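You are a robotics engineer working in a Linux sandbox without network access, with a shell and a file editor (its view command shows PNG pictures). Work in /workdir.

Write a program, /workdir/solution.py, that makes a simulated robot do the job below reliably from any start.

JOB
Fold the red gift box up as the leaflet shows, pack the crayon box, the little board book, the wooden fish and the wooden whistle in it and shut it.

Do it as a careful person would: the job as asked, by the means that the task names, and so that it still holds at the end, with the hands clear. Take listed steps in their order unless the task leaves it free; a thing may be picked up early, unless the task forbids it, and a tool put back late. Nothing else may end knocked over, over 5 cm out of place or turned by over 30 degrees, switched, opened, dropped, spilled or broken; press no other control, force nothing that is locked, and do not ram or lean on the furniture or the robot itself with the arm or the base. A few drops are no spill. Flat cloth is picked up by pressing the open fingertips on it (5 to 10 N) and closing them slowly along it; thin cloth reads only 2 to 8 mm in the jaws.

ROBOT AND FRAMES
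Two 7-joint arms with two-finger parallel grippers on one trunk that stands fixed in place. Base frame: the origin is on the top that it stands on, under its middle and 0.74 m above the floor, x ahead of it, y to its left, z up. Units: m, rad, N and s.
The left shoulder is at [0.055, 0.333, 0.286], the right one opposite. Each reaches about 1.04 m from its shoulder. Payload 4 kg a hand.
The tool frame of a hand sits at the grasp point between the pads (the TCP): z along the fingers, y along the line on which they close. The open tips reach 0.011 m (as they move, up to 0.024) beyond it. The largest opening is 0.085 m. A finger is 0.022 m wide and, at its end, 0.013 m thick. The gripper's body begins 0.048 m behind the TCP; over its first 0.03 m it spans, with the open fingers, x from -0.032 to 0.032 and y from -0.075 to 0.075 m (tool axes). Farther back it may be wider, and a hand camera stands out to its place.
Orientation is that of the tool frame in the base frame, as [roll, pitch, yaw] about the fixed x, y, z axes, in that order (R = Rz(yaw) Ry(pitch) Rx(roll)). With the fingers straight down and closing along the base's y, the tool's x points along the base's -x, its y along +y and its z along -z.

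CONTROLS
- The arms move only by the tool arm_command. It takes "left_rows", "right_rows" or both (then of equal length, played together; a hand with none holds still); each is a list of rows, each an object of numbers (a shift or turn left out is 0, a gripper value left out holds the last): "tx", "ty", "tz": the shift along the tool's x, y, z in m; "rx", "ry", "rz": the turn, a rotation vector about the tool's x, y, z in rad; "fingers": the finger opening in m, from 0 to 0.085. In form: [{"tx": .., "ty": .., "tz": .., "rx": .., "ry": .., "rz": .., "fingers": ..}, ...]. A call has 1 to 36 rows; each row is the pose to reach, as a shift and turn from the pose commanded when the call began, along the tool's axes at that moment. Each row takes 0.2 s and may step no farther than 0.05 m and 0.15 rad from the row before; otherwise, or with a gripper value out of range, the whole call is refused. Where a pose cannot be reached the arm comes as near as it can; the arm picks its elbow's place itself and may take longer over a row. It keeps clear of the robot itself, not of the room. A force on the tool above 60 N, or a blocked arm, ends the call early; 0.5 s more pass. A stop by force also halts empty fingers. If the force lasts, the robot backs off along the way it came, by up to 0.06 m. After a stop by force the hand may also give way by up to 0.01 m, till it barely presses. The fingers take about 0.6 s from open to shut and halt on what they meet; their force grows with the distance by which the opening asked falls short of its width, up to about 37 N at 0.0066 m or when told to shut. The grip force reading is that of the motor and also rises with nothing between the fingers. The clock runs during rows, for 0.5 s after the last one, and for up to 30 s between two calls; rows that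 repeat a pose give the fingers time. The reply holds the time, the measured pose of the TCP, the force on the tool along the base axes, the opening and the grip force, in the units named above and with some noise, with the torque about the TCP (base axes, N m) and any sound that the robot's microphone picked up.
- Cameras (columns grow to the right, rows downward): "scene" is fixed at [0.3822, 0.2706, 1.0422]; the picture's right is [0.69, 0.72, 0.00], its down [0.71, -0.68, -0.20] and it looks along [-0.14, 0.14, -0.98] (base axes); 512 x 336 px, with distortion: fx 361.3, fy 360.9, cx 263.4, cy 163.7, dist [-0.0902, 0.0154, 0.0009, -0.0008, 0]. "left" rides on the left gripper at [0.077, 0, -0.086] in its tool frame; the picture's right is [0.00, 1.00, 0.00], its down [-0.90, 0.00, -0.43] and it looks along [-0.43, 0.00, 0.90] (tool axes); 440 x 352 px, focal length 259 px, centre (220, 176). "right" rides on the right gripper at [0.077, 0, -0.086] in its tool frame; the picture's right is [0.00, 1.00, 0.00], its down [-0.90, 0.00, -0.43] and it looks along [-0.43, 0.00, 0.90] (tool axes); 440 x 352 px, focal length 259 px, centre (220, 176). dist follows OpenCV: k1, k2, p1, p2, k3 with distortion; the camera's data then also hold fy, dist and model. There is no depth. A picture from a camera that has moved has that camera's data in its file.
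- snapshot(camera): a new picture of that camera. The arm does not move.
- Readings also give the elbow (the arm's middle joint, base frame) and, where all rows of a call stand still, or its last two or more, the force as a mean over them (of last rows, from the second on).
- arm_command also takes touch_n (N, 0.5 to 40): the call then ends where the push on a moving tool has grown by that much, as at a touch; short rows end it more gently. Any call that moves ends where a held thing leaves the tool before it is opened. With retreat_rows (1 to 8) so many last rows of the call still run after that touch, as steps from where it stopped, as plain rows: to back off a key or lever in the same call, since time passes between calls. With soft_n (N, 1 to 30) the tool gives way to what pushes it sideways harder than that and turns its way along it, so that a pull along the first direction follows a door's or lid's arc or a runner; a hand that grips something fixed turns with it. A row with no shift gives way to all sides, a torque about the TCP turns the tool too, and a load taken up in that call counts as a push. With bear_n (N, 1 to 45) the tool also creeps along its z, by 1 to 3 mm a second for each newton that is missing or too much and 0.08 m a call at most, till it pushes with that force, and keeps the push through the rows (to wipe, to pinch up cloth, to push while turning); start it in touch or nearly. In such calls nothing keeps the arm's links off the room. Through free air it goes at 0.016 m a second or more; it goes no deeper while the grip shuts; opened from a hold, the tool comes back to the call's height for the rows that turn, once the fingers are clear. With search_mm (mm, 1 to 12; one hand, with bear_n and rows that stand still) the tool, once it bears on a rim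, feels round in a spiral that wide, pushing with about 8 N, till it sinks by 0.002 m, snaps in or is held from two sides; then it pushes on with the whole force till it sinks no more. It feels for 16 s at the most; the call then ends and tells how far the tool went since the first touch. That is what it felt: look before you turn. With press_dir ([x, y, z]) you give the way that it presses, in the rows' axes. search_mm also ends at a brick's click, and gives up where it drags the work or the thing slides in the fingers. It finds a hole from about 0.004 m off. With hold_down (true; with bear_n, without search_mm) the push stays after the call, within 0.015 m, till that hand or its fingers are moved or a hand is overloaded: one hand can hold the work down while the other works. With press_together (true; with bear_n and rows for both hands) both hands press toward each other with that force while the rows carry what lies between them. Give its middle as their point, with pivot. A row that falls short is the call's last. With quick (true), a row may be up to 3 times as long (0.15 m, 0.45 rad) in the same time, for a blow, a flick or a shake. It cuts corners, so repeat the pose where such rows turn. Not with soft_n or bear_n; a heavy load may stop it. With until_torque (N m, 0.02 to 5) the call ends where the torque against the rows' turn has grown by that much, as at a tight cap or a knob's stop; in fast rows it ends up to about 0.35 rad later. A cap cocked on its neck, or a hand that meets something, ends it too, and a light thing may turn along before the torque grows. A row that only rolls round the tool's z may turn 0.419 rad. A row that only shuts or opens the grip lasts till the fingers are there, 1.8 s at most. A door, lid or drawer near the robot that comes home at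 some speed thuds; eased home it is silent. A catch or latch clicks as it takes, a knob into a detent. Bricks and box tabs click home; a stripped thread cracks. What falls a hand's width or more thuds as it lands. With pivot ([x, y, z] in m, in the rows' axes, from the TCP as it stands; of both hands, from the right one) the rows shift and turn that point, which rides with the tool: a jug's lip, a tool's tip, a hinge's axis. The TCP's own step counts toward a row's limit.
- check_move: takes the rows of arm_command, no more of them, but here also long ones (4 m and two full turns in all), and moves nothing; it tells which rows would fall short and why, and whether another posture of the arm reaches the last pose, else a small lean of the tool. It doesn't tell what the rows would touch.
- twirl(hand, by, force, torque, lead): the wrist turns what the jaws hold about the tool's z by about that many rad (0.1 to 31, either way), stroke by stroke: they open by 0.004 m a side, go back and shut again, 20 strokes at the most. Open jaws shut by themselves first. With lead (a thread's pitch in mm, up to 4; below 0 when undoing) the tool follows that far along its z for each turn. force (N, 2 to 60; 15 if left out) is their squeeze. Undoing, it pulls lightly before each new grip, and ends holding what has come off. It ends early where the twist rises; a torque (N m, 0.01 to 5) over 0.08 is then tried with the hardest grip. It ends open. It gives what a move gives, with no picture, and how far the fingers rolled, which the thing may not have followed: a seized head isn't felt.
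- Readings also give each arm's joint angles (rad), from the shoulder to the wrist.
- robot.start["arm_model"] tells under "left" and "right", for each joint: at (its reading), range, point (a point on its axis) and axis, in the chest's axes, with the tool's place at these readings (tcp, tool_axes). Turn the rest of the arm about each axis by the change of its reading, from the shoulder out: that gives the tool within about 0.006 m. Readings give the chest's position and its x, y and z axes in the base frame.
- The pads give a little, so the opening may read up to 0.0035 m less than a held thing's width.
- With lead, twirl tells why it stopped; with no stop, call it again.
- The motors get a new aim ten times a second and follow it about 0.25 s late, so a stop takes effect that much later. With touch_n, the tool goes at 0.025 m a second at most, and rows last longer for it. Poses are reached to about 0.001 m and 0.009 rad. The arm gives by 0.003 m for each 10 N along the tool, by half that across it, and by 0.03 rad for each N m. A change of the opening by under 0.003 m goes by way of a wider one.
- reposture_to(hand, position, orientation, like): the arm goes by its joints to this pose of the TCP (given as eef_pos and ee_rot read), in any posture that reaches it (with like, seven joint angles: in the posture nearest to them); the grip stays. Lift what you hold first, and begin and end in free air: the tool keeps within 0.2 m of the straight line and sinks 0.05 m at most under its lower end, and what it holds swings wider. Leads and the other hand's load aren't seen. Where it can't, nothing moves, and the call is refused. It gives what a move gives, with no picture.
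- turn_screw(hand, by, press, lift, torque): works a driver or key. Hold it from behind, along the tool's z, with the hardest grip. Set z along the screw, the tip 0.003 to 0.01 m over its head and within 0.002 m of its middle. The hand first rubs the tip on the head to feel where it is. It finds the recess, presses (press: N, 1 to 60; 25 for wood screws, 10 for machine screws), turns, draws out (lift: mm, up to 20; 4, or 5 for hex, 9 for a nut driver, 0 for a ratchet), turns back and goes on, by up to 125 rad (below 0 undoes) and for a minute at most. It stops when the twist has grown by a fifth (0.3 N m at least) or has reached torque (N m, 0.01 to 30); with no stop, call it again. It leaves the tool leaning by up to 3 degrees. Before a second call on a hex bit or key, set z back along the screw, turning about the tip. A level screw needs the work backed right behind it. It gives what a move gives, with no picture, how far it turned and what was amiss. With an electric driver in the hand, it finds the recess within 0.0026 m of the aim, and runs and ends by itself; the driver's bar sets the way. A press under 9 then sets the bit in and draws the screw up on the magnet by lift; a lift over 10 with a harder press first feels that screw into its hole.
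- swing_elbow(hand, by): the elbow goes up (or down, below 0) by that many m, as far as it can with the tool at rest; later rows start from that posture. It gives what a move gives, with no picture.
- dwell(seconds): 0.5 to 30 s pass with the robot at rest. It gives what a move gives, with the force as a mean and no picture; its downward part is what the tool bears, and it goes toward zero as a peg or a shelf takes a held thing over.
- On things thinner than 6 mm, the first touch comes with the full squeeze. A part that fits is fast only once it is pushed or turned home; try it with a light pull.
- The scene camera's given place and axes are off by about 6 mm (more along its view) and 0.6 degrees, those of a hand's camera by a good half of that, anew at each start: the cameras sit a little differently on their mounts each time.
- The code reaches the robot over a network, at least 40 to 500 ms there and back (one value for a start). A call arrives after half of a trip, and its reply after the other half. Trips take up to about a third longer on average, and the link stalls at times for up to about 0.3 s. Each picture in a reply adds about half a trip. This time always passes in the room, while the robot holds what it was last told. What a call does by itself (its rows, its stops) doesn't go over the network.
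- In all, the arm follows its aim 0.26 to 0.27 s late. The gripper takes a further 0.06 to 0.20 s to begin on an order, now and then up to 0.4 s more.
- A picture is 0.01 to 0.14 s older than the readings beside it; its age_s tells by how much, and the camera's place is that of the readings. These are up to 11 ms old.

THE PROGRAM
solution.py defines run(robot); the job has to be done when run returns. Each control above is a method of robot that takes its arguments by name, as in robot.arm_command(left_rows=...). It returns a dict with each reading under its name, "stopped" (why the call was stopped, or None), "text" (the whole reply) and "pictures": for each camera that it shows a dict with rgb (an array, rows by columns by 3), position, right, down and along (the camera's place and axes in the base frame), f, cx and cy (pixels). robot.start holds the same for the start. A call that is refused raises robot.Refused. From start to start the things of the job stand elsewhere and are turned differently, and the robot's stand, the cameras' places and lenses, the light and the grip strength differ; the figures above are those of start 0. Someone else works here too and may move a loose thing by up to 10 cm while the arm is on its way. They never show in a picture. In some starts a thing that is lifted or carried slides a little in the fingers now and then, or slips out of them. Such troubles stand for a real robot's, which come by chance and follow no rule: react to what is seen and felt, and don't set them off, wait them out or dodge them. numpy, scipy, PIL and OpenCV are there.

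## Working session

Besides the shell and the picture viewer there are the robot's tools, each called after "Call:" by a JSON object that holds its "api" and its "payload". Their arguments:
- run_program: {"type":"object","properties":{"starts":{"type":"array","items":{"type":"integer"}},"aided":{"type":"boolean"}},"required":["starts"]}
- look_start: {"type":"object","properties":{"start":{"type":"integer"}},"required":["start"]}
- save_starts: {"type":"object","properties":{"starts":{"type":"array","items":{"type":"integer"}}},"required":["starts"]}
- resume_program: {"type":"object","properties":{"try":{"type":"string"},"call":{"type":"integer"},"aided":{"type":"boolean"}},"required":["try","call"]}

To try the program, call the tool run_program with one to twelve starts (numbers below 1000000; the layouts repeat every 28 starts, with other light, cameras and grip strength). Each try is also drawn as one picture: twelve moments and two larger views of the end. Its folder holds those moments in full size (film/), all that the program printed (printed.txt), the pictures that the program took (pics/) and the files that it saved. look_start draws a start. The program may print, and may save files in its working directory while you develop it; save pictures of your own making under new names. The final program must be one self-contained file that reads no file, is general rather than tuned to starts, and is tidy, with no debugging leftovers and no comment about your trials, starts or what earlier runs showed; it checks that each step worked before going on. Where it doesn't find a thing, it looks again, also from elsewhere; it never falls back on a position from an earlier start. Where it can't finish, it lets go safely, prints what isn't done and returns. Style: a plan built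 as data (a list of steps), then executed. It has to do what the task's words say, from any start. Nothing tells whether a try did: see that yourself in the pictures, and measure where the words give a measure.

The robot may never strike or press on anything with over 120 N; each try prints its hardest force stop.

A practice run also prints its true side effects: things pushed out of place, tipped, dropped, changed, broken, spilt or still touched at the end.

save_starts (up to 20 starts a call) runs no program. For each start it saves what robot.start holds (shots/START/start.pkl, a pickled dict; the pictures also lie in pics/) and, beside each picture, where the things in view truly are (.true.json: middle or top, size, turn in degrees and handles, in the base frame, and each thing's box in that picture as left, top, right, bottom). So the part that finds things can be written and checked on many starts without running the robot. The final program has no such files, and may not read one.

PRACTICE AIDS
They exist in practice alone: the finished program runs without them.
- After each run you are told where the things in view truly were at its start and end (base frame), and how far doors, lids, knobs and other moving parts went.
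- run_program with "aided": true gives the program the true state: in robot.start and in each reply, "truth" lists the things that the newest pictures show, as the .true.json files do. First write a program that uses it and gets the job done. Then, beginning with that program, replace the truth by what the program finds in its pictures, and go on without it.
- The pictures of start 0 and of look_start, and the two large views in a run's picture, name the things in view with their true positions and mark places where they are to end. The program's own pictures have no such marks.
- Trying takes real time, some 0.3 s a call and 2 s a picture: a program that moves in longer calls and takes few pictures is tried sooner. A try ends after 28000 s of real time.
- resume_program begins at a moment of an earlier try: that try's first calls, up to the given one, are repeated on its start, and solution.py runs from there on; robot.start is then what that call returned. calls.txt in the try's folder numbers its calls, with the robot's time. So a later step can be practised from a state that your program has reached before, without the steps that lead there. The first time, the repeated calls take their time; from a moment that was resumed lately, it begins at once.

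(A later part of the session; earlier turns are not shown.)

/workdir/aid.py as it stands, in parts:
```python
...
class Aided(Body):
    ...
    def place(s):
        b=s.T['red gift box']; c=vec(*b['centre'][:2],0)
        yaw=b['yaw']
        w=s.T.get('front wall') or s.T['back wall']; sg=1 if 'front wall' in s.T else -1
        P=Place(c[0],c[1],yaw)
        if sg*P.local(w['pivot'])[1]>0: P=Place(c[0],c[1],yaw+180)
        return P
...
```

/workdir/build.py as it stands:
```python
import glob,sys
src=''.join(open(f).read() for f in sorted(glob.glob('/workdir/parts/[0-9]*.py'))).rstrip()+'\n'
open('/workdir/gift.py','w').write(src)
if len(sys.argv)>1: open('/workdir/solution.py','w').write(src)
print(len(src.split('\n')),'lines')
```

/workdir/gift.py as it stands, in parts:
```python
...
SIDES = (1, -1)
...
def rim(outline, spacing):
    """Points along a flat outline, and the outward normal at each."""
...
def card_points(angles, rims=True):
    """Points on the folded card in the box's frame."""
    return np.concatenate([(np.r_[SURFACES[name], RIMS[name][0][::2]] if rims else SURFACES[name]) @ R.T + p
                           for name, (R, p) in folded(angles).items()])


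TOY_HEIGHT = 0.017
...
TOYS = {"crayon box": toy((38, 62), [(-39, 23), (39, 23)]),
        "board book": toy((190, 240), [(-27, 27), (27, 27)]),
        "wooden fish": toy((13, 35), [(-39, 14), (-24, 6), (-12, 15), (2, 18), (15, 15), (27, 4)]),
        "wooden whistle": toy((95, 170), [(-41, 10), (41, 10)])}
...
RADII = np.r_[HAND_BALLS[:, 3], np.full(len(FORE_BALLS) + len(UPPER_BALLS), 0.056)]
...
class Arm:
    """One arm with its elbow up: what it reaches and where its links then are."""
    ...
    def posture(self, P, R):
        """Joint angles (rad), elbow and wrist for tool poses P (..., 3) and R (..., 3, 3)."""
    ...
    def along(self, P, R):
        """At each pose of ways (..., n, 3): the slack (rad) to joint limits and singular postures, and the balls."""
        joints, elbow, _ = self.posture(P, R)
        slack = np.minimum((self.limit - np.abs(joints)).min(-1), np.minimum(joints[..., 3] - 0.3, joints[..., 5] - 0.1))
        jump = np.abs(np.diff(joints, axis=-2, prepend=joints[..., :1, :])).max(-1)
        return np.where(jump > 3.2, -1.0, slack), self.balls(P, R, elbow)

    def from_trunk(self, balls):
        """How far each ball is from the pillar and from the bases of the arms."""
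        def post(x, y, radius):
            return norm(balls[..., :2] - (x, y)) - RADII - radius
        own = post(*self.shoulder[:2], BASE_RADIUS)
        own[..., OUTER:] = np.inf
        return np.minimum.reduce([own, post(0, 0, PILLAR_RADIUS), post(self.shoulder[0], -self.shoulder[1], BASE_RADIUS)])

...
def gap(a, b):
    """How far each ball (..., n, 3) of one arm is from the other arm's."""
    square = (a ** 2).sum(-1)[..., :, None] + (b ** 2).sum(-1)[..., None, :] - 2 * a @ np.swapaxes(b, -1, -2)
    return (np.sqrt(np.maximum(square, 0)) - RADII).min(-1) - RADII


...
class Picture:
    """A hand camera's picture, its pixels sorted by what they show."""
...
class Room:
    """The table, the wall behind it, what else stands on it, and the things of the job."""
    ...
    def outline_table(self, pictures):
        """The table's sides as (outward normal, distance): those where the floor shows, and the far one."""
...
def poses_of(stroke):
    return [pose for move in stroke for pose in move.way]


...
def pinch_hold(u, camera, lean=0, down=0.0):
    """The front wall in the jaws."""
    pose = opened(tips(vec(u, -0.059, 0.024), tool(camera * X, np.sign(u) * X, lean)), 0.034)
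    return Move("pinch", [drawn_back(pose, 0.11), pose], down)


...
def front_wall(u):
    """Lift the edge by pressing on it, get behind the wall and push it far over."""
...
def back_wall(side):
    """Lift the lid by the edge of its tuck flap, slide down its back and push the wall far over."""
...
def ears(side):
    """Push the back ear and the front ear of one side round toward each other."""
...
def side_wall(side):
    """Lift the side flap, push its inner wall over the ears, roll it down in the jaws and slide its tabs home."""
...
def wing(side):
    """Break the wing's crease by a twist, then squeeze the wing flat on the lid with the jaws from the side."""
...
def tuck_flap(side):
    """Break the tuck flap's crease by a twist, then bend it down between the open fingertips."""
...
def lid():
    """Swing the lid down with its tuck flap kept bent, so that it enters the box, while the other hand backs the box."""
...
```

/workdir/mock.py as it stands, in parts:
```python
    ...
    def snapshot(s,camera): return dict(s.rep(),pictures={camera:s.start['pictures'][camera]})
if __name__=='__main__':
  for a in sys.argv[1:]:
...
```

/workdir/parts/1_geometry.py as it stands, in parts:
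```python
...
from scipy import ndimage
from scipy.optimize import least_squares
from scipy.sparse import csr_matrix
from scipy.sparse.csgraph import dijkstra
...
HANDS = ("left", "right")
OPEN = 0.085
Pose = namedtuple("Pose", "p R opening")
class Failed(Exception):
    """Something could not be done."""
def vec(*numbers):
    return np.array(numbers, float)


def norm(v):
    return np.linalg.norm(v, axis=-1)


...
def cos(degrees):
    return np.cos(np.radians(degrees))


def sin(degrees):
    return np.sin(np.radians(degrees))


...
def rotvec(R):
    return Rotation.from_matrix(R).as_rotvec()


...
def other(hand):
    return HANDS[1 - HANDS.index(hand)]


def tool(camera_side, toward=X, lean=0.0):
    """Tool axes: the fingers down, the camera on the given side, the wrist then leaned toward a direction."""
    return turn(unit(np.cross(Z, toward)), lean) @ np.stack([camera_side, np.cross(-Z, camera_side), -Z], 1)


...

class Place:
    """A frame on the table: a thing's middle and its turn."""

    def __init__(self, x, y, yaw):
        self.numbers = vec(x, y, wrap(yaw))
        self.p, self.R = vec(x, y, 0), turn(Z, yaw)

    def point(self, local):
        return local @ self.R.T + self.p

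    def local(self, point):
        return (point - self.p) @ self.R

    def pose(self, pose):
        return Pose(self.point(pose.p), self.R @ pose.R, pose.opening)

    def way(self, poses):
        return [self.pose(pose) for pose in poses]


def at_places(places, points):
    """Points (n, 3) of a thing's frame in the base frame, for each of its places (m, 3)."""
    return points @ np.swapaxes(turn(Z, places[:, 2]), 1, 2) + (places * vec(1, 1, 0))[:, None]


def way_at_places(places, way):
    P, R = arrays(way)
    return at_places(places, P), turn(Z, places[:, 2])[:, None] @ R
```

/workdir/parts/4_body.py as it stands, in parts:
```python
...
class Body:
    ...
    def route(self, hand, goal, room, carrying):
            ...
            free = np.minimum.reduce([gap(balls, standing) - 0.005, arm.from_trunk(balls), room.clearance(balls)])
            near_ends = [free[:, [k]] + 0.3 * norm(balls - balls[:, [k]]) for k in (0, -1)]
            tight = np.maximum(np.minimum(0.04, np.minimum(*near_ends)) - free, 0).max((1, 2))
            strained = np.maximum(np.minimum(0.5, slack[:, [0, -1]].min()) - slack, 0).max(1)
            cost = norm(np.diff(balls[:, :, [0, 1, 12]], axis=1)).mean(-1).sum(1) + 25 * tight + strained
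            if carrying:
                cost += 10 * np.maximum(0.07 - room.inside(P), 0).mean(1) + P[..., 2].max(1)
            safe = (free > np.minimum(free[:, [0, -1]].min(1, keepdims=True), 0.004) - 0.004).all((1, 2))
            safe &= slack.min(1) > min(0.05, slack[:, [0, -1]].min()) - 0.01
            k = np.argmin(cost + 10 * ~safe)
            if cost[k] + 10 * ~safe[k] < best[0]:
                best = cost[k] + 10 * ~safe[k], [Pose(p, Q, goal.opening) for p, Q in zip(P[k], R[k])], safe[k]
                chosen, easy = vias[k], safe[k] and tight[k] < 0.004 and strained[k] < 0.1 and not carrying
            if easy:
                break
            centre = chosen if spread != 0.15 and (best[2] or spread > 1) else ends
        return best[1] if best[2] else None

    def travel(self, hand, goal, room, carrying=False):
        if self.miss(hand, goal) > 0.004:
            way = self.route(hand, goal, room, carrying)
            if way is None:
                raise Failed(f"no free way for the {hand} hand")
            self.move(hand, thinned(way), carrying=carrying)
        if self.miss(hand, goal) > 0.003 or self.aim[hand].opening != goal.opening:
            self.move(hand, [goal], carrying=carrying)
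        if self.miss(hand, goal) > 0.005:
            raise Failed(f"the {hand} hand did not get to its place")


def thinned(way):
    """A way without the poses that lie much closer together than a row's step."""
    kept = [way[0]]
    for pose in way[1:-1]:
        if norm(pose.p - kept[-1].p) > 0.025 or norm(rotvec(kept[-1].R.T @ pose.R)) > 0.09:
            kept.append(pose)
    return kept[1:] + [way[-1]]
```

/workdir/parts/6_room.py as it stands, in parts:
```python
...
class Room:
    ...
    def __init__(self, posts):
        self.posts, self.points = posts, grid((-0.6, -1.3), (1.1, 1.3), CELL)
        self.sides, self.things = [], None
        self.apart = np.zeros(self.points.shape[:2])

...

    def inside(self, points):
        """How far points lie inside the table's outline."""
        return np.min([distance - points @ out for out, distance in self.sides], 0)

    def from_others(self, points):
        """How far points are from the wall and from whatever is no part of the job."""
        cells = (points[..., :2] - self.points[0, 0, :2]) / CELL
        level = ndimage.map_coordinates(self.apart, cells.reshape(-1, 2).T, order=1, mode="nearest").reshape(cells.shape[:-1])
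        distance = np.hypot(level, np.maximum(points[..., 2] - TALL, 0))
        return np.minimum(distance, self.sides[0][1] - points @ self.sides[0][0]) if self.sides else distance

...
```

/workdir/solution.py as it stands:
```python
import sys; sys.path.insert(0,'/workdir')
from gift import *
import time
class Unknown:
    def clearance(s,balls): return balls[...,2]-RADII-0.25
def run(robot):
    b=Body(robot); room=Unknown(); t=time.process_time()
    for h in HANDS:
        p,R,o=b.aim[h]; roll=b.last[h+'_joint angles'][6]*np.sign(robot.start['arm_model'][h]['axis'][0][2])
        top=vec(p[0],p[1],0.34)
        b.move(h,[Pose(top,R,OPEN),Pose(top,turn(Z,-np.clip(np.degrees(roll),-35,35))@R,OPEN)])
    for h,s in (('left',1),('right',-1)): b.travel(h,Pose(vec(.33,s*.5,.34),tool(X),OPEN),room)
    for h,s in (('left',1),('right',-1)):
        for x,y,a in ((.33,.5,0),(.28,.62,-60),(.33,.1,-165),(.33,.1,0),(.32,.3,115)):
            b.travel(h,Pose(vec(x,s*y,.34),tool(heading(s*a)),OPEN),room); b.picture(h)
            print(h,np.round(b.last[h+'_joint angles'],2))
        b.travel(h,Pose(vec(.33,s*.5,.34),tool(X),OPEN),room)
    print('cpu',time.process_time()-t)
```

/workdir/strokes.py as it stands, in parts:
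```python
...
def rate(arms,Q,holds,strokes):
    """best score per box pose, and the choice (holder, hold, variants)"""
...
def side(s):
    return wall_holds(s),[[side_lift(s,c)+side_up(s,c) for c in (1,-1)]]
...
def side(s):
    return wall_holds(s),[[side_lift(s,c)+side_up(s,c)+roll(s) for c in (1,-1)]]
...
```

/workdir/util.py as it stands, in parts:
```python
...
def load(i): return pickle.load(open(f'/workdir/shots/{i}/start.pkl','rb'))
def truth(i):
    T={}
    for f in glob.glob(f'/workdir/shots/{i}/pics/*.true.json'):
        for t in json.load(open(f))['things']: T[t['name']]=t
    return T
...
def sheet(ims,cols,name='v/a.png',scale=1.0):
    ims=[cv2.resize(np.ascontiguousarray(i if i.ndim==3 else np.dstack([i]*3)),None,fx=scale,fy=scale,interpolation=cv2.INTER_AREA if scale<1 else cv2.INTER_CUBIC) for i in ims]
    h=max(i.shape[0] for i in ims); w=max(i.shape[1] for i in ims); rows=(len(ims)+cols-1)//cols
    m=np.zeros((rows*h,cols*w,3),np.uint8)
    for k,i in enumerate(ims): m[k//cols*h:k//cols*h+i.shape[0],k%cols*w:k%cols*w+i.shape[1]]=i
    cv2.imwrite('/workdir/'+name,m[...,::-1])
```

```bash
cd /workdir && ls runs | tr '\n' ' ' && ls runs/032_start24 && for r in 023_start24 024_start24 032_start24; do echo "== $r"; cat runs/$r/solution.py 2>/dev/null | head -60; done; cat aid.py
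```

```text
003_start26 004_start5 005_start0 006_start0 007_start24 008_start24 009_start24 010_start24 011_start24 012_start24 013_start24 014_start24 015_start24 016_start24 017_start24 018_start24 019_start24 020_start24 021_start24 022_start24 023_start24 024_start24 025_start24 026_start24 027_start24 028_start24 029_start24 030_start24 031_start24 032_start24 033_start24 034_start24 035_start24 036_start24 037_start24 038_start24 039_start24 040_start24 041_start24 042_start24 043_start24 044_start0 044_start14 044_start20 044_start24 044_start26 044_start27 044_start5 044_start6 calls.txt
film
film.png
pics
printed.txt
solution.py
== 023_start24
import sys; sys.path.insert(0,'/workdir')
from aid import *
from strokes import *
def run(robot):
    b=Aided(robot)
    P=Place(0.237,-0.1065,101.7)
    b.rest('right'); b.move('left',[up(b.here('left'),0.03)]); b.rest('left')
    b.picture('scene')
    path=[P]+[Place(0.29,-0.17,a) for a in np.linspace(102,270,13)]+[Place(0.27,-0.14,270)]
    opts=[(float(b.arm[h].slack(*arrays([Q.way([pinch(u,s,0)])[0] for Q in path]))),h,u,s) for h in HANDS for u in (-.035,.035) for s in (1,-1)]
    sl,h,u,s=max(opts); print(sl,h,u,s)
    b.travel(h,P.way([pinch(u,s,0.035)])[0]); b.grip(h,0.0); b.say('pinched %.4f'%b.opening(h),h,P)
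    b.move(h,[up(Q.way([pinch(u,s,0)])[0],0.001) for Q in path],step=0.02); P=path[-1]; b.say('moved',h,P)
    b.grip(h,0.03); b.move(h,[up(b.here(h),0.08)]); b.rest(h); b.picture('scene'); b.say('rest'); print(b.place())
    # back wall
    H,L='left','right'; sd=-1
    hold=[pad(vec(sd*0.145,-0.02,0.003+0.011*sin(20)),tool(c*X,sd*X,20),0.05) for c in (1,-1)]
    sl,i,_=best(b,P,[[w] for w in hold],[H]); print('hold',sl,i)
    hp=P.way([hold[i]])[0]
    b.travel(H,up(hp,0.02)); b.press(H,hp,38); b.say('held',H,P)
    u=sd*0.05
    def at(s,z,lean=0): return corner(vec(u,0.059+s,z),tool(cs*Y,Y,lean),-Y)
    r=0.226
    for cs in (1,-1): print(cs,b.arm[L].slack(*arrays(P.way([at(r*cos(a),r*sin(a)) for a in range(0,141,10)]))))
    cs=1
    b.travel(L,P.way([at(r+0.008,0.015)])[0])
    st=b.move(L,P.way([at(r+0.008,-0.008)]),step=0.004,touch_n=3); print(bool(st), P.local(b.pose(L)[0]))
    z0=b.pose(L)[0][2]-TIP+0.0003
    st=b.move(L,P.way([at(r-0.012,z0)]),step=0.002,touch_n=3); r=P.local(b.pose(L)[0])[1]-0.059-0.011; b.say('edge %.4f'%r,L,P)
    for a in (0,10,20,40,55,70):
        q=r-np.interp(a,[0,20,70],[0.002,0.004,0.004])
        b.move(L,P.way([at(q*cos(k),z0*cos(k)+q*sin(k),np.interp(k,[0,40,70],[0,10,35])) for k in np.arange(a,max(a-10,-1),-5)[::-1]]),step=0.02); b.say(a,L,P)
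    for a in (70,90,110,125,140):
        b.move(L,P.way([at(0.2*cos(a),0.2*sin(a),np.interp(a,[70,125],[35,0]))]),step=0.03); b.say(a,L,P)
    b.wait(10); b.say('held',L,P)
    b.move(L,P.way([at(0.2*cos(a),0.2*sin(a),np.interp(a,[70,125],[35,0])) for a in range(130,59,-10)])); b.picture('scene'); b.say('free',L,P)
== 024_start24
import sys; sys.path.insert(0,'/workdir')
from aid import *
from strokes import *
def go(b,P,way,hands=HANDS,tag=''):
    sl,i,h=best(b,P,[way],hands); print(tag,h,'slack %.2f'%sl); return h
def run(robot):
    b=Aided(robot)
    P=Place(0.2695,-0.1392,-90)
    H,L='left','right'; sd=-1
    hold=[pad(vec(sd*0.185,0.0,0.003+0.011*sin(15)),tool(c*X,sd*X,15),0.06) for c in (1,-1)]
    sl,i,_=best(b,P,[[w] for w in hold],[H]); print('hold',sl,i)
    hp=P.way([hold[i]])[0]
    b.travel(H,up(hp,0.02)); b.press(H,hp,30); b.say('held',H,P)
    def at(s,z,lean=0,u=sd*0.05): return corner(vec(u,0.059+s,z),tool(Y,Y,lean),-Y)
    r=0.226
    b.travel(L,P.way([at(r+0.008,0.015)])[0])
    st=b.move(L,P.way([at(r+0.008,-0.008)]),step=0.004,touch_n=3)
    z0=b.pose(L)[0][2]-TIP+0.0003
    b.move(L,P.way([at(q*cos(k),z0*cos(k)+q*sin(k),np.interp(k,[0,40,70],[0,10,35])) for k,q in ((k,r-np.interp(k,[0,20,70],[0.003,0.005,0.005])) for k in range(0,71,5))]),step=0.02); b.say(70,L,P)
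    b.move(L,P.way([at(0.2*cos(a),0.2*sin(a),np.interp(a,[70,120],[35,10])) for a in range(70,121,10)])); b.say(120,L,P)
    def arc(r,a): return at(r*cos(a)+0.0015*sin(a),0.0015+r*sin(a)-0.0015*cos(a),10,0)
    b.move(L,P.way([arc(0.1,116),arc(0.048,116)])); b.say('slid',L,P)
    b.move(L,P.way([arc(0.048,a) for a in (126,136,144,150)])); b.say('over',L,P)
    b.wait(25); b.say('held',L,P)
    b.move(L,P.way([arc(0.048,a) for a in (140,125,110)]+[at(0.03,0.05,25,0),at(0.08,0.08,25,0)])); b.say('free',L,P)
    b.rest(L); b.move(H,[up(b.here(H),0.02)]); b.rest(H); b.picture('scene'); b.say('rest')
    for s,Q in ((1,(0.31,-0.16,90)),(-1,(0.31,-0.16,150))):
        P=relocate(b,P,Q)
        H,L,hp,ways=choose(b,P,ears(s),'ears')
        b.travel(H,hp); b.grip(H,0.0)
        for way in ways:
            b.travel(L,shift(way[0],P.R@vec(s*0.03,0,0.01)))
            b.move(L,way); b.say('over',L,P); b.wait(10)
            b.move(L,way[:6:-1]+[shift(way[7],P.R@vec(s*0.03,0,0.02))]); b.say('free',L,P)
        b.rest(L); b.grip(H,0.03); b.rest(H); b.picture('scene'); b.say('rest')
== 032_start24
import sys; sys.path.insert(0,'/workdir')
from aid import *
from strokes import *
def press(b,L,P,s):
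    b.move(L,P.way([seat(s,0.09)])); b.move(L,P.way([seat(s,0.066)]))
    for z in (0.057,0.052):
        b.move(L,P.way([seat(s,z)]),step=0.003); b.say('seat',L,P)
    b.move(L,P.way([seat(s,0.09)])); b.say('free',L,P)
def run(robot):
    b=Aided(robot); P=Place(0.31,-0.16,90); s=1; L='left'; H='right'
    b.asked[H]=0.0; b.asked[L]=0.0
    def rep(t): b.say('%s o=%.4f g=%.0f'%(t,b.opening(L),b.last[L+'_finger_force']),L,P)
    b.move(L,P.way(roll(s)[:5]),step=0.01); rep('a')
    for w in ((.058,.1005,.046),(.06,.1005,.034),(.064,.1005,.022),(.07,.1005,.014),(.077,.1,.012),(.084,.1,.012),(.0945,.0955,.012)):
        b.move(L,P.way([jaws(s,*w)]),step=0.005); rep(str(w))
    b.wait(3); rep('w')
    b.move(L,P.way([jaws(s,.0915,.0985,.012)])); rep('light')
    b.move(L,P.way([jaws(s,.0915,.0985,.003)]),step=0.003); rep('slid')
    b.move(L,P.way([jaws(s,.08,.11,.012)])); rep('open'); b.move(L,[up(b.here(L),0.07)]); b.say('free',L,P)
    press(b,L,P,s)
    b.rest(L); b.grip(H,0.03); b.rest(H); b.picture('scene'); b.say('rest')
from core import *
np.set_printoptions(precision=4,suppress=True,linewidth=200)
class Aided(Body):
    def __init__(s,robot):
        super().__init__(robot); s.T={}; s.note(robot.start); s.n=0
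    def note(s,r):
        for t in (r.get('truth') or []): s.T[t['name'].replace('red gift box ','')]=t
        if r.get('truth'): s.seen=r['truth']
    def call(s,name,**k):
        r=super().call(name,**k); s.note(r); s.n+=1
        if r.get('stopped') and 'touch_n' not in k and 'left the tool' not in r['stopped']: print('STOP',r['stopped'][:90])
        if 'short' in r['text']: print('SHORT',[l[:200] for l in r['text'].split('\n') if 'short' in l])
        while s.sounds: print('SOUND',s.sounds.pop(0)[:100])
        return r
    def place(s):
        b=s.T['red gift box']; c=vec(*b['centre'][:2],0)
        yaw=b['yaw']
        w=s.T.get('front wall') or s.T['back wall']; sg=1 if 'front wall' in s.T else -1
        P=Place(c[0],c[1],yaw)
        if sg*P.local(w['pivot'])[1]>0: P=Place(c[0],c[1],yaw+180)
        return P
    def now(s):
        return ' '.join(''.join(w[0] for w in t['name'].split()[3:])+'=%d'%round(t['now']) for t in s.seen if 'now' in t and round(t['now']))
    def bw(s):
        for t in s.seen:
            if t['name'].endswith('back wall'): return t['now']
        for t in s.seen:
            if t['name'].endswith('box lid'): return round(float(np.degrees(np.arccos((np.linalg.norm(np.array(t['pivot'][:2])-s.T['red gift box']['centre'][:2])-0.059)/0.059))))
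    def say(s,tag,h=None,P=None):
        b=s.T['red gift box']
        f='' if h is None else ' F'+str(((P.R.T if P else np.eye(3))@s.force(h)).round(1))
        print(f"[{s.n}] {tag}{f} | {s.now()} | {b['centre'][0]} {b['centre'][1]} {b['yaw']} t{b['tilt']}")
```

```bash
cd /workdir && cat runs/021_start24/solution.py | tail -n +4; echo ======; sed -n 4,30p runs/030_start24/solution.py; echo =====; tail -n +4 runs/043_start24/solution.py | head -30; tail -n 25 runs/043_start24/printed.txt
```

```text
def corner(point,R,toward):
    """TCP pose with the shut tips' edge that faces `toward` at point"""
    s=np.sign(R[:,0]@toward)
    return point-R@vec(s*0.011,0,TIP),R,0.0
def run(robot):
    b=Aided(robot)
    P=b.place(); print(P)
    u=0.035
    for h in HANDS: b.rest(h)
    b.picture('scene')
    R=tool(-Y,Y,25); hold=(vec(u,0.03,0.003+0.011*sin(25))-R@vec(0,0,reach(0.06)),R,0.06)
    R=tool(Y,Y,25); hold2=(vec(u,0.03,0.003+0.011*sin(25))-R@vec(0,0,reach(0.06)),R,0.06)
    def at(s,z,lean=0): return corner(vec(u,-0.059-s,z),tool(-Y,-Y,lean),Y)
    for h in HANDS: print(h,[round(float(b.arm[h].slack(*arrays(P.way([w])))),2) for w in (hold,hold2,at(.06,0))])
    H,L='left','right'
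    hp=P.way([hold2])[0]
    b.travel(H,(hp[0]+0.02*Z,*hp[1:])); b.press(H,hp,38); b.say('held',H,P)
    b.travel(L,P.way([at(0.064,0.012)])[0])
    print(b.move(L,P.way([at(0.064,-0.01)]),step=0.002,touch_n=3), P.local(b.pose(L)[0]))
    z0=b.pose(L)[0][2]-TIP+0.0003
    b.move(L,P.way([at(0.0485,z0)]),step=0.004); b.say('push',L,P)
    for a in (5,10,20,35):
        b.move(L,P.way([at(0.0485*cos(a),z0+0.06*sin(a))]),step=0.004); b.say(a,L,P)
    for s,z in ((0.03,0.038),(0.015,0.043),(0.0015,0.047)):
        b.move(L,P.way([at(s,z,8*(s<0.01))]),step=0.006); b.say(s,L,P)
    def arc(a): return at(0.047*cos(a)+0.0015*sin(a),0.0015+0.047*sin(a)-0.0015*cos(a),np.interp(a,[90,150],[8,20]))
    b.move(L,P.way([arc(a) for a in range(100,151,10)])); b.say('over',L,P)
    b.wait(25); b.say('held',L,P)
    b.move(L,P.way([arc(a) for a in range(140,89,-10)]+[at(0.015,0.05),at(0.015,0.1)])); b.say('free',L,P)
======
def run(robot):
    b=Aided(robot); P=Place(0.3098,-0.1588,150); s=-1; L='right'
    b.asked[L]=0.0; b.picture(L); print(b.arm[L].slack(*arrays(P.way(roll(s)))))
    for k,w in enumerate(roll(s)):
        b.move(L,P.way([w]),step=0.02)
        if k in (0,3,6,8,10): b.say('%d o=%.4f g=%.0f'%(k,b.opening(L),b.last[L+'_finger_force']),L,P)
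    for z in np.arange(.023,.004,-.003):
        b.move(L,P.way([jaws(s,.091,.0985,z)]),step=0.002); p,R=b.pose(L); b.say('z %.3f %.4f o=%.4f'%(z,(p+R@vec(.011,0,TIP))[2],b.opening(L)),L,P)
        if b.force(L)[2]>38: break
    b.move(L,P.way([jaws(s,.08,.11,.028)])); b.move(L,[up(b.here(L),0.12)]); b.picture(L); b.say('free',L,P)
=====tail: cannot open 'runs/043_start24/solution.py' for reading: No such file or directory
tail: cannot open 'runs/043_start24/printed.txt' for reading: No such file or directory
```

```bash
cd /workdir && python - <<'E'
from util import *
for i in (0,26):
    T=truth(i)
    for n,t in T.items():
        if not n.startswith('red gift box ') : print(i,n,{k:v for k,v in t.items() if k not in('name','box')})
print(T['red gift box front wall'])
s=load(0); print({k:(v if not hasattr(v,'shape') else v.shape) for k,v in s['pictures']['scene'].items()})
for i in range(28):
    s=load(i); print(i,np.round(s['left_eef_pos'],2),np.round(s['right_eef_pos'],2),round(np.degrees(s['left_ee_rot'][2])),round(np.degrees(s['right_ee_rot'][2])),end=' | ' if i%2==0 else '\n')
E
```

```text
0 red gift box {'centre': [0.251, 0.256, 0.002], 'size': [0.196, 0.118, 0.003], 'yaw': 70.0, 'tilt': 0, 'foot_top_z': [0.0, 0.003]}
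0 crayon box {'centre': [0.234, 0.566, 0.009], 'size': [0.078, 0.046, 0.017], 'yaw': -124.0, 'tilt': 0, 'foot_top_z': [0.0, 0.017]}
0 little board book {'centre': [0.336, 0.578, 0.009], 'size': [0.054, 0.054, 0.017], 'yaw': 30.0, 'tilt': 0, 'foot_top_z': [0.0, 0.017]}
0 wooden fish {'centre': [0.36, 0.793, 0.009], 'size': [0.066, 0.036, 0.017], 'yaw': 17.0, 'tilt': 0, 'foot_top_z': [0.0, 0.017]}
0 wooden whistle {'centre': [0.139, 0.643, 0.009], 'size': [0.082, 0.02, 0.017], 'yaw': -100.0, 'tilt': 0, 'foot_top_z': [0.0, 0.017]}
26 red gift box {'centre': [0.162, 0.135, 0.002], 'size': [0.196, 0.118, 0.003], 'yaw': 28.0, 'tilt': 0, 'foot_top_z': [0.0, 0.003]}
26 crayon box {'centre': [0.026, -0.121, 0.009], 'size': [0.078, 0.046, 0.017], 'yaw': 143.0, 'tilt': 0, 'foot_top_z': [0.0, 0.017]}
26 little board book {'centre': [0.229, -0.079, 0.009], 'size': [0.054, 0.054, 0.017], 'yaw': 5.0, 'tilt': 0, 'foot_top_z': [0.0, 0.017]}
26 wooden fish {'centre': [0.287, -0.307, 0.009], 'size': [0.066, 0.036, 0.017], 'yaw': -19.0, 'tilt': 0, 'foot_top_z': [0.0, 0.017]}
26 wooden whistle {'centre': [0.323, -0.016, 0.009], 'size': [0.082, 0.02, 0.017], 'yaw': -135.0, 'tilt': 0, 'foot_top_z': [0.0, 0.017]}
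26 gift box leaflet {'centre': [0.492, 0.083, 0.133], 'size': [0.42, 0.193, 0.265], 'yaw': -90.0, 'tilt': 0, 'foot_top_z': [0.0, 0.265]}
{'name': 'red gift box front wall', 'centre': [0.203, 0.057, 0.002], 'moves': 'turns', 'axis': [-0.89, -0.47, 0.0], 'pivot': [0.189, 0.083, 0.002], 'now': 0.0, 'shut_open': [90.0, 0.0]}
{'position': (3,), 'right': (3,), 'down': (3,), 'along': (3,), 'f': 361.3, 'cx': 263.4, 'cy': 163.7, 'fy': 360.9, 'dist': (5,), 'model': 'radial', 'age_s': 0.075, 'rgb': (336, 512, 3)}
0 [0.21 0.78 0.26] [0.45 0.09 0.29] 180 180 | 1 [0.53 0.25 0.24] [ 0.44 -0.14  0.3 ] -180 -180
2 [0.39 0.59 0.34] [0.38 0.03 0.28] 180 180 | 3 [0.06 0.8  0.24] [0.37 0.04 0.23] -180 180
4 [0.47 0.59 0.28] [0.37 0.04 0.34] 180 -180 | 5 [0.21 0.78 0.3 ] [0.37 0.06 0.29] 180 180
6 [ 0.45 -0.08  0.34] [ 0.43 -0.64  0.24] 180 -180 | 7 [0.42 0.18 0.28] [ 0.43 -0.16  0.25] -180 180
8 [0.17 0.66 0.32] [0.38 0.02 0.33] 180 180 | 9 [0.47 0.59 0.27] [0.37 0.07 0.34] -180 -180
10 [0.06 0.8  0.25] [0.38 0.01 0.31] 180 180 | 11 [0.4  0.54 0.33] [0.37 0.04 0.25] -180 -180
12 [0.21 0.78 0.31] [0.37 0.03 0.32] -180 180 | 13 [0.06 0.68 0.31] [0.38 0.02 0.34] 180 -180
14 [0.43 0.49 0.25] [0.38 0.03 0.26] -180 180 | 15 [0.17 0.66 0.33] [0.37 0.04 0.32] -180 -180
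16 [0.21 0.78 0.29] [0.37 0.04 0.33] 180 180 | 17 [0.07 0.81 0.3 ] [0.38 0.01 0.24] -180 180
18 [0.38 0.49 0.32] [0.38 0.03 0.3 ] 180 -180 | 19 [0.39 0.49 0.34] [0.38 0.01 0.23] 180 -180
20 [0.46 0.29 0.3 ] [ 0.45 -0.09  0.27] -180 -180 | 21 [0.06 0.8  0.24] [0.38 0.01 0.27] 180 180
22 [0.36 0.49 0.34] [0.37 0.07 0.33] 180 180 | 23 [0.47 0.58 0.25] [0.38 0.03 0.25] -180 -180
24 [0.49 0.39 0.24] [ 0.45 -0.09  0.23] 180 180 | 25 [0.46 0.29 0.26] [ 0.37 -0.06  0.32] -180 180
26 [0.42 0.18 0.25] [ 0.47 -0.27  0.26] -180 180 | 27 [0.45 0.3  0.31] [ 0.38 -0.03  0.31] 180 180
```

```bash
cd /workdir && python - <<'E'
import re
p='parts/4_body.py'; s=open(p).read()
s=s.replace('''def thinned(way):
    """A way without the poses that lie much closer together than a row's step."""
    kept = [way[0]]
    for pose in way[1:-1]:
        if norm(pose.p - kept[-1].p) > 0.025 or norm(rotvec(kept[-1].R.T @ pose.R)) > 0.09:
            kept.append(pose)
    return kept[1:] + [way[-1]]


''','')
s=s.replace("self.move(hand, thinned(way), carrying=carrying)","self.move(hand, thinned(way, 0.025, 0.09)[1:], carrying=carrying)")
s=s.replace('''            safe &= slack.min(1) > min(0.05, slack[:, [0, -1]].min()) - 0.01
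''','''            safe &= slack.min(1) > min(0.05, slack[:, [0, -1]].min()) - 0.01
            safe &= (P[..., 2].min(1) > ends[:, 5].min() - 0.004) | (not carrying)
''')
open(p,'w').write(s)
p='parts/1_geometry.py'; s=open(p).read()
s=s.replace('''class Place:
''','''def thinned(way, step, angle):
    """A way without the poses that lie within a step and an angle (rad) of the one before."""
    kept = way[:1]
    for pose in way[1:-1]:
        if norm(pose.p - kept[-1].p) > step or norm(rotvec(kept[-1].R.T @ pose.R)) > angle:
            kept.append(pose)
    return kept + way[1:][-1:]


class Place:
''')
s=s.replace("from scipy.optimize import least_squares\n","")
open(p,'w').write(s)
p='parts/6_room.py'; s=open(p).read()
s=s.replace('''        self.sides, self.things = [], None
''','''        self.sides, self.things, self.toys = [], None, None
''')
s=s.replace('''    def inside(self, points):''','''    def put(self, card, toys):
        """Note where the points of the card and of the toys on the table now are."""
        self.things, self.toys = cKDTree(np.concatenate([card, *toys])), cKDTree(np.concatenate([[9 * Z], *toys]))

    def from_toys(self, points):
        return np.minimum(self.toys.query(points, distance_upper_bound=0.06)[0], 0.06)

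    def inside(self, points):''')
open(p,'w').write(s)
E
cat > parts/8_planner.py <<'E'
# ------------------------------------------------------------------------------------------------ planning
NEVER = 100.0  # the cost of what cannot be done
POST_RADIUS = 0.055
CAMERA, SIGHT = vec(0.077, 0, -0.086), vec(-sin(16.5), 0, cos(16.5))  # the line of sight passes well above the fingers
SLIDE_GRIPS = [(hand, pinch_hold(u, camera)) for hand in HANDS for u in (0.035, -0.035) for camera in SIDES]
Folding = namedtuple("Folding", "worker hold strokes")


def penalty(value, least, wanted):
    """Nothing from the value wanted up, 1 at the least that will do, and more than NEVER below that."""
    lack = np.maximum(wanted - value, 0) / (wanted - least)
    return NEVER * (lack > 1) + np.minimum(lack, 3) ** 2


def view(height, lean, distance):
    """The pose that shows a point at some height over a frame's middle, from the frame's +x side."""
    R = tool(X, X, lean)
    return Pose(height * Z - R @ (distance * SIGHT + CAMERA), R, OPEN)


def all_round(point, step=15):
    return np.array([(point[0], point[1], yaw) for yaw in range(-180, 180, step)])


class Planner:
    """Rates ways for the arms and places for the box. Places come as arrays (n, 3) of x, y and yaw."""

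    def __init__(self, arm, room):
        self.arm, self.room = arm, room

    def effort(self, hand, places, way):
        """How ill a way suits an arm at each place of the way's frame, and the arm's balls along it."""
        P, R = way_at_places(places, thinned(way, 0.03, 0.25))
        slack, balls = self.arm[hand].along(P, R)
        free = np.minimum(self.arm[hand].from_trunk(balls), self.room.from_others(balls) - RADII)
        return penalty(slack.min(1), 0.08, 0.5) + penalty(free.min((1, 2)), 0.004, 0.04), balls

    def work(self, hand, places, way):
        """The same for a way at the box, where the fingers should keep off the toys on the table."""
        cost, balls = self.effort(hand, places, way)
        return cost + 3 * (1 - self.room.from_toys(balls[:, :, :3]).min((1, 2)) / 0.06) ** 2, balls

    def lying(self, places, states):
        """How ill the card lies at each place while its creases go through some states. The first place will do."""
        def judged(value, least, wanted):
            return penalty(value, min(least, value[0] - 0.002) if len(states) == 1 else least, wanted)

        local = np.concatenate([card_points(angles)[::2] for angles in states])
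        points, first = at_places(places, local), len(local) // len(states)
        weight = at_places(places, np.array([card_points(angles, rims=False).mean(0) for angles in states] + [0 * Z]))
        standing = np.concatenate([points[:, local[:, 2] > 0.008, :2], points[:, :1, :2] + 9], 1)
        from_posts = np.min([norm(standing - post[:2]).min(1) for post in self.room.posts], 0) - POST_RADIUS
        overhang = np.maximum(-self.room.inside(points[:, :first]), 0).max(1)
        return (judged(self.room.inside(weight).min(1), 0.035, 0.09) + judged(from_posts, 0.0, 0.03) + 2 * overhang
                + judged(self.room.from_others(points).min(1), 0.008, 0.04)
                + 4 * (1 - self.room.from_toys(points[:, :first]).min(1) / 0.06) ** 3)

    def folding(self, places, methods):
        """At each place, the cost of the best way of doing a fold, and that way."""
        best, choices = np.full(len(places), np.inf), [None] * len(places)
        for method in methods:
            for worker in HANDS:
                strokes = [[self.stroke(worker, places, stroke) for stroke in variants] for variants in method.strokes]
                for hold in method.holds:
                    cost, holding = self.work(other(worker), places, hold.way)
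                    cost += penalty(self.room.inside(at_places(places, hold.way[-1].p[None]))[:, 0], 0.0, 0.04)
                    picks = []
                    for variants in strokes:
                        costs = np.array([cost + alone for alone, _ in variants])
                        for together, (_, balls) in zip(costs, variants):
                            fit = together < np.minimum(best, NEVER)
                            together[fit] += penalty(gap(balls[fit], holding[fit, -1:]).min((1, 2)), 0.011, 0.03)
                        cost = costs.min(0)
                        picks.append(costs.argmin(0))
                    for k in np.flatnonzero(cost < best):
                        best[k] = cost[k]
                        choices[k] = Folding(worker, hold, [variants[pick[k]] for variants, pick in zip(method.strokes, picks)])
        return best, choices

    def stroke(self, hand, places, stroke):
        """The cost of a stroke, and the arm's balls along that part of it during which the other hand holds."""
        cost, balls = self.work(hand, places, poses_of(stroke))
        for k, move in enumerate(stroke):
            if move.verb == "edge":
                cost += 0.3 * (self.room.inside(at_places(places, move.way[0].p[None]))[:, 0] < 0.015)
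            if move.verb == "hold":
                balls = self.effort(hand, places, stroke[k - 1].way[-1:] + poses_of(stroke[k:]))[1]
        return cost, balls

    def destination(self, place, angles, states, rate):
        """Where the box is best slid for a step: the legs of the way there, each a hand, its hold and places."""
        x, y, yaw = place.numbers
        xs, ys = (at + 0.025 * np.arange(np.floor((low - at) / 0.025), (high - at) / 0.025 + 1)
                  for at, low, high in ((x, min(x, 0.1), max(x, 0.55)), (y, min(y, -0.5), max(y, 0.6))))
        lattice = np.stack(np.meshgrid(xs, ys, yaw + np.arange(0, 360, 10), indexing="ij"), -1)
        order = np.argsort(norm(lattice - place.numbers).ravel())
        order = order[(self.room.inside(lattice.reshape(-1, 3)[order] * (1, 1, 0)) > 0.03) | (order == order[0])]
        lying = self.lying(lattice.reshape(-1, 3)[order], [angles])
        order, lying = order[lying < NEVER], lying[lying < NEVER]
        places, count = lattice.reshape(-1, 3)[order], len(order)
        graph = self.slide_graph(np.unravel_index(order, lattice.shape[:3]), lattice.shape[:3], places, lying)
        costs, before = dijkstra(graph, indices=0, return_predecessors=True)
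        bound = costs[:count] + lying
        best, goal = NEVER, None
        for part in np.array_split(np.argsort(bound), 1 + count // 250):
            part = part[bound[part] < best]
            if len(part):
                total = costs[part] + self.lying(places[part], states)
                part, total = part[total < best], total[total < best]
            if len(part):
                total += rate(places[part])[0]
                best, goal = min((best, goal), (total.min(), part[total.argmin()]), key=lambda pair: pair[0])
        if goal is None:
            raise Failed("no place for the box suits the arms")
        legs = []
        while goal != 0:
            if goal < count:
                legs.insert(0, (*SLIDE_GRIPS[before[goal] // count - 1], []))
            else:
                legs[0][2].insert(0, Place(*places[goal % count]))
            goal = before[goal]
        return legs

    def slide_graph(self, cells, shape, places, lying):
        """Nodes for the box at each place: free, and then in each of the grips. Edges for gripping and for sliding."""
        count = len(places)
        number = np.full(np.add(shape, (1, 1, 0)), -1)
        number[cells] = np.arange(count)
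        edges = []
        for layer, (hand, hold) in enumerate(SLIDE_GRIPS, 1):
            cost = self.work(hand, places, hold.way)[0] + lying
            here = np.flatnonzero(cost < NEVER)
            edges += [(here, here + layer * count, 0.15 + 0.1 * cost[here]), (here + layer * count, here, np.full(len(here), 1e-6))]
            for step in np.ndindex(3, 3, 3):
                step = np.subtract(step, 1)
                there = number[cells[0][here] + step[0], cells[1][here] + step[1], (cells[2][here] + step[2]) % shape[2]]
                free = (there >= 0) & (cost[there] < NEVER) & step.any()
                edges.append((here[free] + layer * count, there[free] + layer * count, 0.012 * norm(step) * (1 + 3 * cost[there[free]])))
        tails, heads, lengths = (np.concatenate(column) for column in zip(*edges))
        return csr_matrix((lengths, (tails, heads)), shape=((len(SLIDE_GRIPS) + 1) * count,) * 2)


E
cat > parts/9_job.py <<'E'
# ------------------------------------------------------------------------------------------------ the plan
Fold = namedtuple("Fold", "name methods furthest resting")
Pack = namedtuple("Pack", "name")
SIDE_NAMES = {1: "right", -1: "left"}


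def both(crease, angle):
    return {(crease, side): angle for side in SIDES}


PLAN = [
    Fold("raise the front wall", [front_wall(u) for u in (0.035, -0.035, 0.07, -0.07)], {"front": 150}, {"front": 86, **both("front ear", -10)}),
    Fold("raise the back wall", [back_wall(side) for side in SIDES], {"back": 150}, {"back": 84, "lid": -7, **both("back ear", -10)}),
    *[Fold(f"fold the {SIDE_NAMES[side]} ears in", [ears(side)], {("front ear", side): 90, ("back ear", side): 90},
           {("front ear", side): 89, ("back ear", side): 89}) for side in SIDES],
    *[Fold(f"roll the {SIDE_NAMES[side]} wall over its ears and lock it", [side_wall(side)], {("outer", side): 90},
           {("outer", side): 90, ("top", side): 83, ("inner", side): 97}) for side in SIDES],
    *[Fold(f"fold the lid's {SIDE_NAMES[side]} wing", [wing(side)], {("wing", side): 90}, {("wing", side): 98}) for side in SIDES],
    Fold("fold the tuck flap", [tuck_flap(side) for side in SIDES], {"tuck": 110}, {"tuck": 68}),
    Fold("shut the lid", [lid()], {"lid": 90}, {"lid": 91, "tuck": 89}),
]
E
python build.py; grep -n "bw\b\|lid=\| l=" runs/024_start24/printed.txt | head -20; tail -n 12 runs/024_start24/printed.txt | cut -c1-200
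```

```text
1135 lines
3:[8] 70 F[ 0.1  0.8 -0.7] | liw=1 low=-1 tf=5 lfe=-10 l=22 fw=86 | 0.269 -0.139 -90.0 t0
4:[9] 120 F[0.2 0.2 0.8] | liw=1 lwt=-1 tf=3 lfe=-10 l=18 fw=86 | 0.269 -0.139 -90.0 t0
5:[10] slid F[1.5 2.  2.9] | liw=1 lwt=-1 bw=113 l=8 lfe=-10 fw=86 | 0.269 -0.139 -90.0 t0
6:[11] over F[ 2.2  7.4 13.9] | liw=1 bw=140 lwt=-1 l=8 lbe=-4 lfe=-10 fw=86 rbe=-4 | 0.269 -0.139 -90.0 t0
7:[12] held F[0.8 5.  7.3] | liw=1 bw=145 lwt=-1 l=8 lbe=-21 lfe=-10 fw=86 rbe=-21 | 0.269 -0.139 -90.0 t0
8:[13] free F[0.6 0.4 0.1] | liw=1 lwt=-1 lfe=-10 lbe=-9 l=8 bw=87 tf=1 | 0.269 -0.139 -90.0 t0
9:[18] rest | rbe=-9 tf=1 rfe=-10 l=8 | 0.269 -0.139 -90.0 t0
11:[30] over F[ 0.7 -0.1  0. ] | rbe=149 lfe=-10 fw=90 bw=81 l=7 rfe=-10 | 0.309 -0.159 90.0 t0
13:[34] over F[ 0.2  1.3 -0.3] | rfe=154 lfe=-10 fw=90 rbe=89 bw=79 lwt=-1 | 0.31 -0.159 90.0 t0
15:[40] rest | lwt=-1 lfe=-10 tf=1 lbe=-9 l=7 | 0.31 -0.159 90.0 t0
17:[52] over F[ 0.2 -0.1  0.8] | lbe=146 rfe=91 fw=90 bw=81 lfe=-10 rbe=88 l=7 | 0.308 -0.158 150.0 t0
19:[56] over F[-0.3  1.3  0.1] | lfe=148 rfe=91 fw=90 lbe=87 rbe=88 lwt=-1 bw=77 | 0.309 -0.158 150.0 t0
21:[64] rest | tf=1 l=7 lbe=87 bw=77 lwt=-1 lfe=88 | 0.309 -0.158 150.0 t0
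ears score 0.17 right 3 [0 0]
[30] over F[ 0.7 -0.1  0. ] | rbe=149 lfe=-10 fw=90 bw=81 l=7 rfe=-10 | 0.309 -0.159 90.0 t0
[32] free F[ 0.8 -0.2  0.7] | lfe=-10 rbe=89 fw=90 rfe=-10 lwt=-1 | 0.31 -0.159 90.0 t0
[34] over F[ 0.2  1.3 -0.3] | rfe=154 lfe=-10 fw=90 rbe=89 bw=79 lwt=-1 | 0.31 -0.159 90.0 t0
[36] free F[ 0.4 -0.4 -0.8] | lfe=-10 fw=90 rfe=91 rbe=88 lwt=-1 | 0.31 -0.159 90.0 t0
[40] rest | lwt=-1 lfe=-10 tf=1 lbe=-9 l=7 | 0.31 -0.159 90.0 t0
ears score 0.21 left 1 [0 0]
[52] over F[ 0.2 -0.1  0.8] | lbe=146 rfe=91 fw=90 bw=81 lfe=-10 rbe=88 l=7 | 0.308 -0.158 150.0 t0
[54] free F[-0.5 -0.2  0.1] | rfe=91 fw=90 lbe=87 lwt=-1 lfe=-10 rbe=88 | 0.308 -0.158 150.0 t0
[56] over F[-0.3  1.3  0.1] | lfe=148 rfe=91 fw=90 lbe=87 rbe=88 lwt=-1 bw=77 | 0.309 -0.158 150.0 t0
[58] free F[-0.4  0.7 -0.6] | rfe=91 fw=90 lfe=88 lwt=-1 lbe=87 rbe=88 | 0.308 -0.158 150.0 t0
[64] rest | tf=1 l=7 lbe=87 bw=77 lwt=-1 lfe=88 | 0.309 -0.158 150.0 t0
```

```bash
cd /workdir && sed -i 's/"lid": -7/"lid": 7/' parts/9_job.py && python build.py && cat > offline.py <<'E'
from gift import *
from util import *
import time
np.set_printoptions(precision=3,suppress=True,linewidth=200)
NAMES={'crayon box':'crayon box','board book':'little board book','wooden fish':'wooden fish','wooden whistle':'wooden whistle'}
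def true_place(T):
    b=T['red gift box']; P=Place(*b['centre'][:2],b['yaw'])
    w=T.get('red gift box front wall'); sg=1
    if w is None: w=T['red gift box back wall']; sg=-1
    return Place(*b['centre'][:2],b['yaw']+180) if sg*P.local(vec(*w['pivot']))[1]>0 else P
def toy_points(name,place): return place.point(np.r_[rim(TOYS[name].outline,0.01)[0],[0*Z]]+TOY_HEIGHT*Z)
def world(i):
    s=load(i); T=truth(i); arm={h:Arm(s,h) for h in HANDS}
    posts=np.array([[0.01,0,0]]+[a.shoulder*(1,1,0) for a in arm.values()])
    d=dict(s['pictures']['scene']); K=np.array([[d['f'],0,d['cx']],[0,d['fy'],d['cy']],[0,0,1]]); d['rgb']=cv2.undistort(d['rgb'],K,np.array(d['dist']))
    P=[Picture(x,np.zeros(7),[],[]) for x in (d,s['pictures']['left'],s['pictures']['right'])]
    room=Room(posts); room.outline_table(P); room.apart+=1
    if 'gift box leaflet' in T:
        t=T['gift box leaflet']; l=Place(*t['centre'][:2],t['yaw']).local(room.points)
        room.apart=norm(np.maximum(np.abs(l[...,:2])-np.array(t['size'][:2])/2,0))
    toys={n:Place(*T[m]['centre'][:2],T[m]['yaw']) for n,m in NAMES.items() if m in T}
    place=true_place(T); room.put(place.point(card_points({})),[toy_points(n,p) for n,p in toys.items()])
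    return s,arm,room,place,toys
def states(angles,step): return [{**angles,**{k:angles.get(k,0)+(v-angles.get(k,0))*t for k,v in step.furthest.items()}} for t in (0,.1,.3,.6,1)]
if __name__=='__main__':
  for i in range(28):
    s,arm,room,place,toys=world(i); pl=Planner(arm,room); t=time.time()
    c,ch=pl.folding(place.numbers[None],PLAN[0].methods); ly=pl.lying(place.numbers[None],states({},PLAN[0]))
    print(i,place.numbers,'edge',room.sides[1][0][:2],round(room.sides[1][1],3),'inside %.2f'%room.inside(place.p),'cost',c,ly,ch[0].worker,len(toys))
E
python offline.py
```

```text
1135 lines
0 [ 0.251  0.256 70.   ] edge [1.    0.026] 0.415 inside 0.16 cost [104.423] [0.] left 4
1 [ 0.215 -0.202 96.   ] edge [1. 0.] 0.37 inside 0.16 cost [105.812] [0.307] right 4
2 [ 0.289  0.162 51.   ] edge [1. 0.] 0.43 inside 0.14 cost [101.199] [0.082] left 2
3 [ 0.259  0.295 60.   ] edge [1. 0.] 0.42 inside 0.16 cost [109.461] [0.] left 4
4 [ 0.275  0.271 87.   ] edge [1. 0.] 0.41 inside 0.14 cost [102.769] [0.02] left 3
5 [  0.292   0.297 -45.   ] edge [1. 0.] 0.47 inside 0.18 cost [0.121] [0.988] right 4
6 [ 0.205 -0.218 78.   ] edge [-0.707 -0.707] 0.276 inside 0.27 cost [107.856] [101.476] right 4
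7 [  0.233  -0.231 101.   ] edge [ 1.    -0.017] 0.356 inside 0.12 cost [105.502] [0.035] right 2Traceback (most recent call last):
  File "/workdir/offline.py", line 27, in <module>
    s,arm,room,place,toys=world(i); pl=Planner(arm,room); t=time.time()
                          ~~~~~^^^
  File "/workdir/offline.py", line 22, in world
    place=true_place(T); room.put(place.point(card_points({})),[toy_points(n,p) for n,p in toys.items()])
  File "/workdir/offline.py", line 9, in true_place
    if w is None: w=T['red gift box back wall']; sg=-1
                    ~^^^^^^^^^^^^^^^^^^^^^^^^^^
KeyError: 'red gift box back wall'
```

```bash
cd /workdir && python - <<'E'
s=open('offline.py').read()
s=s.replace('''    w=T.get('red gift box front wall'); sg=1
    if w is None: w=T['red gift box back wall']; sg=-1
    return Place(*b['centre'][:2],b['yaw']+180) if sg*P.local(vec(*w['pivot']))[1]>0 else P''','''    for n,w in T.items():
        sg=1 if 'front' in n else -1 if ('back' in n or 'lid' in n or 'tuck' in n or 'wing' in n) else 0
        if sg and n.startswith('red gift box '): return Place(*b['centre'][:2],b['yaw']+180) if sg*P.local(vec(*w['centre']))[1]>0 else P
    return P''')
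open('offline.py','w').write(s)
E
cat > t1.py <<'E'
from offline import *
def detail(pl,h,place,way):
    P,R=way_at_places(place.numbers[None],thinned(way,.03,.25)); sl,b=pl.arm[h].along(P,R); q=pl.arm[h].posture(P,R)[0][0]
    k=sl[0].argmin(); lim=pl.arm[h].limit-np.abs(q[k])
    return f"sl {sl.min():.2f}(J{lim.argmin()+1}) tr {pl.arm[h].from_trunk(b).min():.3f} ot {(pl.room.from_others(b)-RADII).min():.2f}",b
if __name__=='__main__':
  for i in (0,24):
    s,arm,room,place,toys=world(i); pl=Planner(arm,room); m=PLAN[0].methods[0]; print(i,place.numbers)
    for w in HANDS:
        t,bw=detail(pl,w,place,poses_of(m.strokes[0][0])); print(' worker',w,t)
        for hold in m.holds:
            t,bh=detail(pl,other(w),place,hold.way); print('    hold',t,'gap %.3f'%gap(bw,bh[:,-1:]).min())
E
python t1.py
```

```text
0 [ 0.251  0.256 70.   ]
 worker left sl 0.26(J4) tr 0.104 ot 0.32
    hold sl 0.40(J6) tr -0.069 ot 0.29 gap -0.060
    hold sl 0.31(J6) tr -0.092 ot 0.28 gap -0.021
    hold sl 0.40(J6) tr -0.069 ot 0.29 gap -0.060
    hold sl 0.31(J6) tr -0.092 ot 0.28 gap -0.021
 worker right sl 0.52(J6) tr 0.100 ot 0.32
    hold sl -0.61(J4) tr -0.103 ot 0.18 gap 0.031
    hold sl -0.61(J4) tr -0.108 ot 0.28 gap 0.039
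    hold sl -1.00(J4) tr -0.103 ot 0.18 gap -0.004
    hold sl -1.00(J4) tr -0.108 ot 0.28 gap 0.019
24 [  0.237  -0.106 101.   ]
 worker left sl 0.57(J4) tr 0.134 ot 0.36
    hold sl -0.05(J4) tr -0.004 ot 0.33 gap 0.031
    hold sl -0.07(J4) tr -0.063 ot 0.27 gap 0.039
    hold sl -1.00(J4) tr -0.004 ot 0.33 gap -0.004
    hold sl -1.00(J4) tr -0.063 ot 0.27 gap 0.019
 worker right sl 0.43(J4) tr 0.169 ot 0.36
    hold sl 0.58(J4) tr -0.037 ot 0.33 gap 0.031
    hold sl 0.66(J4) tr -0.073 ot 0.29 gap 0.039
    hold sl 0.58(J4) tr -0.037 ot 0.33 gap -0.004
    hold sl 0.48(J7) tr -0.073 ot 0.29 gap 0.019
```

```bash
cd /workdir && ls runs/021_start24/film | head -20 && python - <<'E'
from util import *
from PIL import Image
f=sorted(glob.glob('runs/021_start24/film/*'))
ims=[np.array(Image.open(x).convert('RGB')) for x in (f[3],f[8])]
print(ims[0].shape)
sheet(ims,2,'v/a.png',0.9)
E
```

```text
00_0s.png
01_7s.png
02_15s.png
03_15s.png
04_23s.png
05_28s.png
06_28s.png
07_33s.png
08_38s.png
09_45s.png
10_73s.png
11_76s.png
(400, 640, 3)
```

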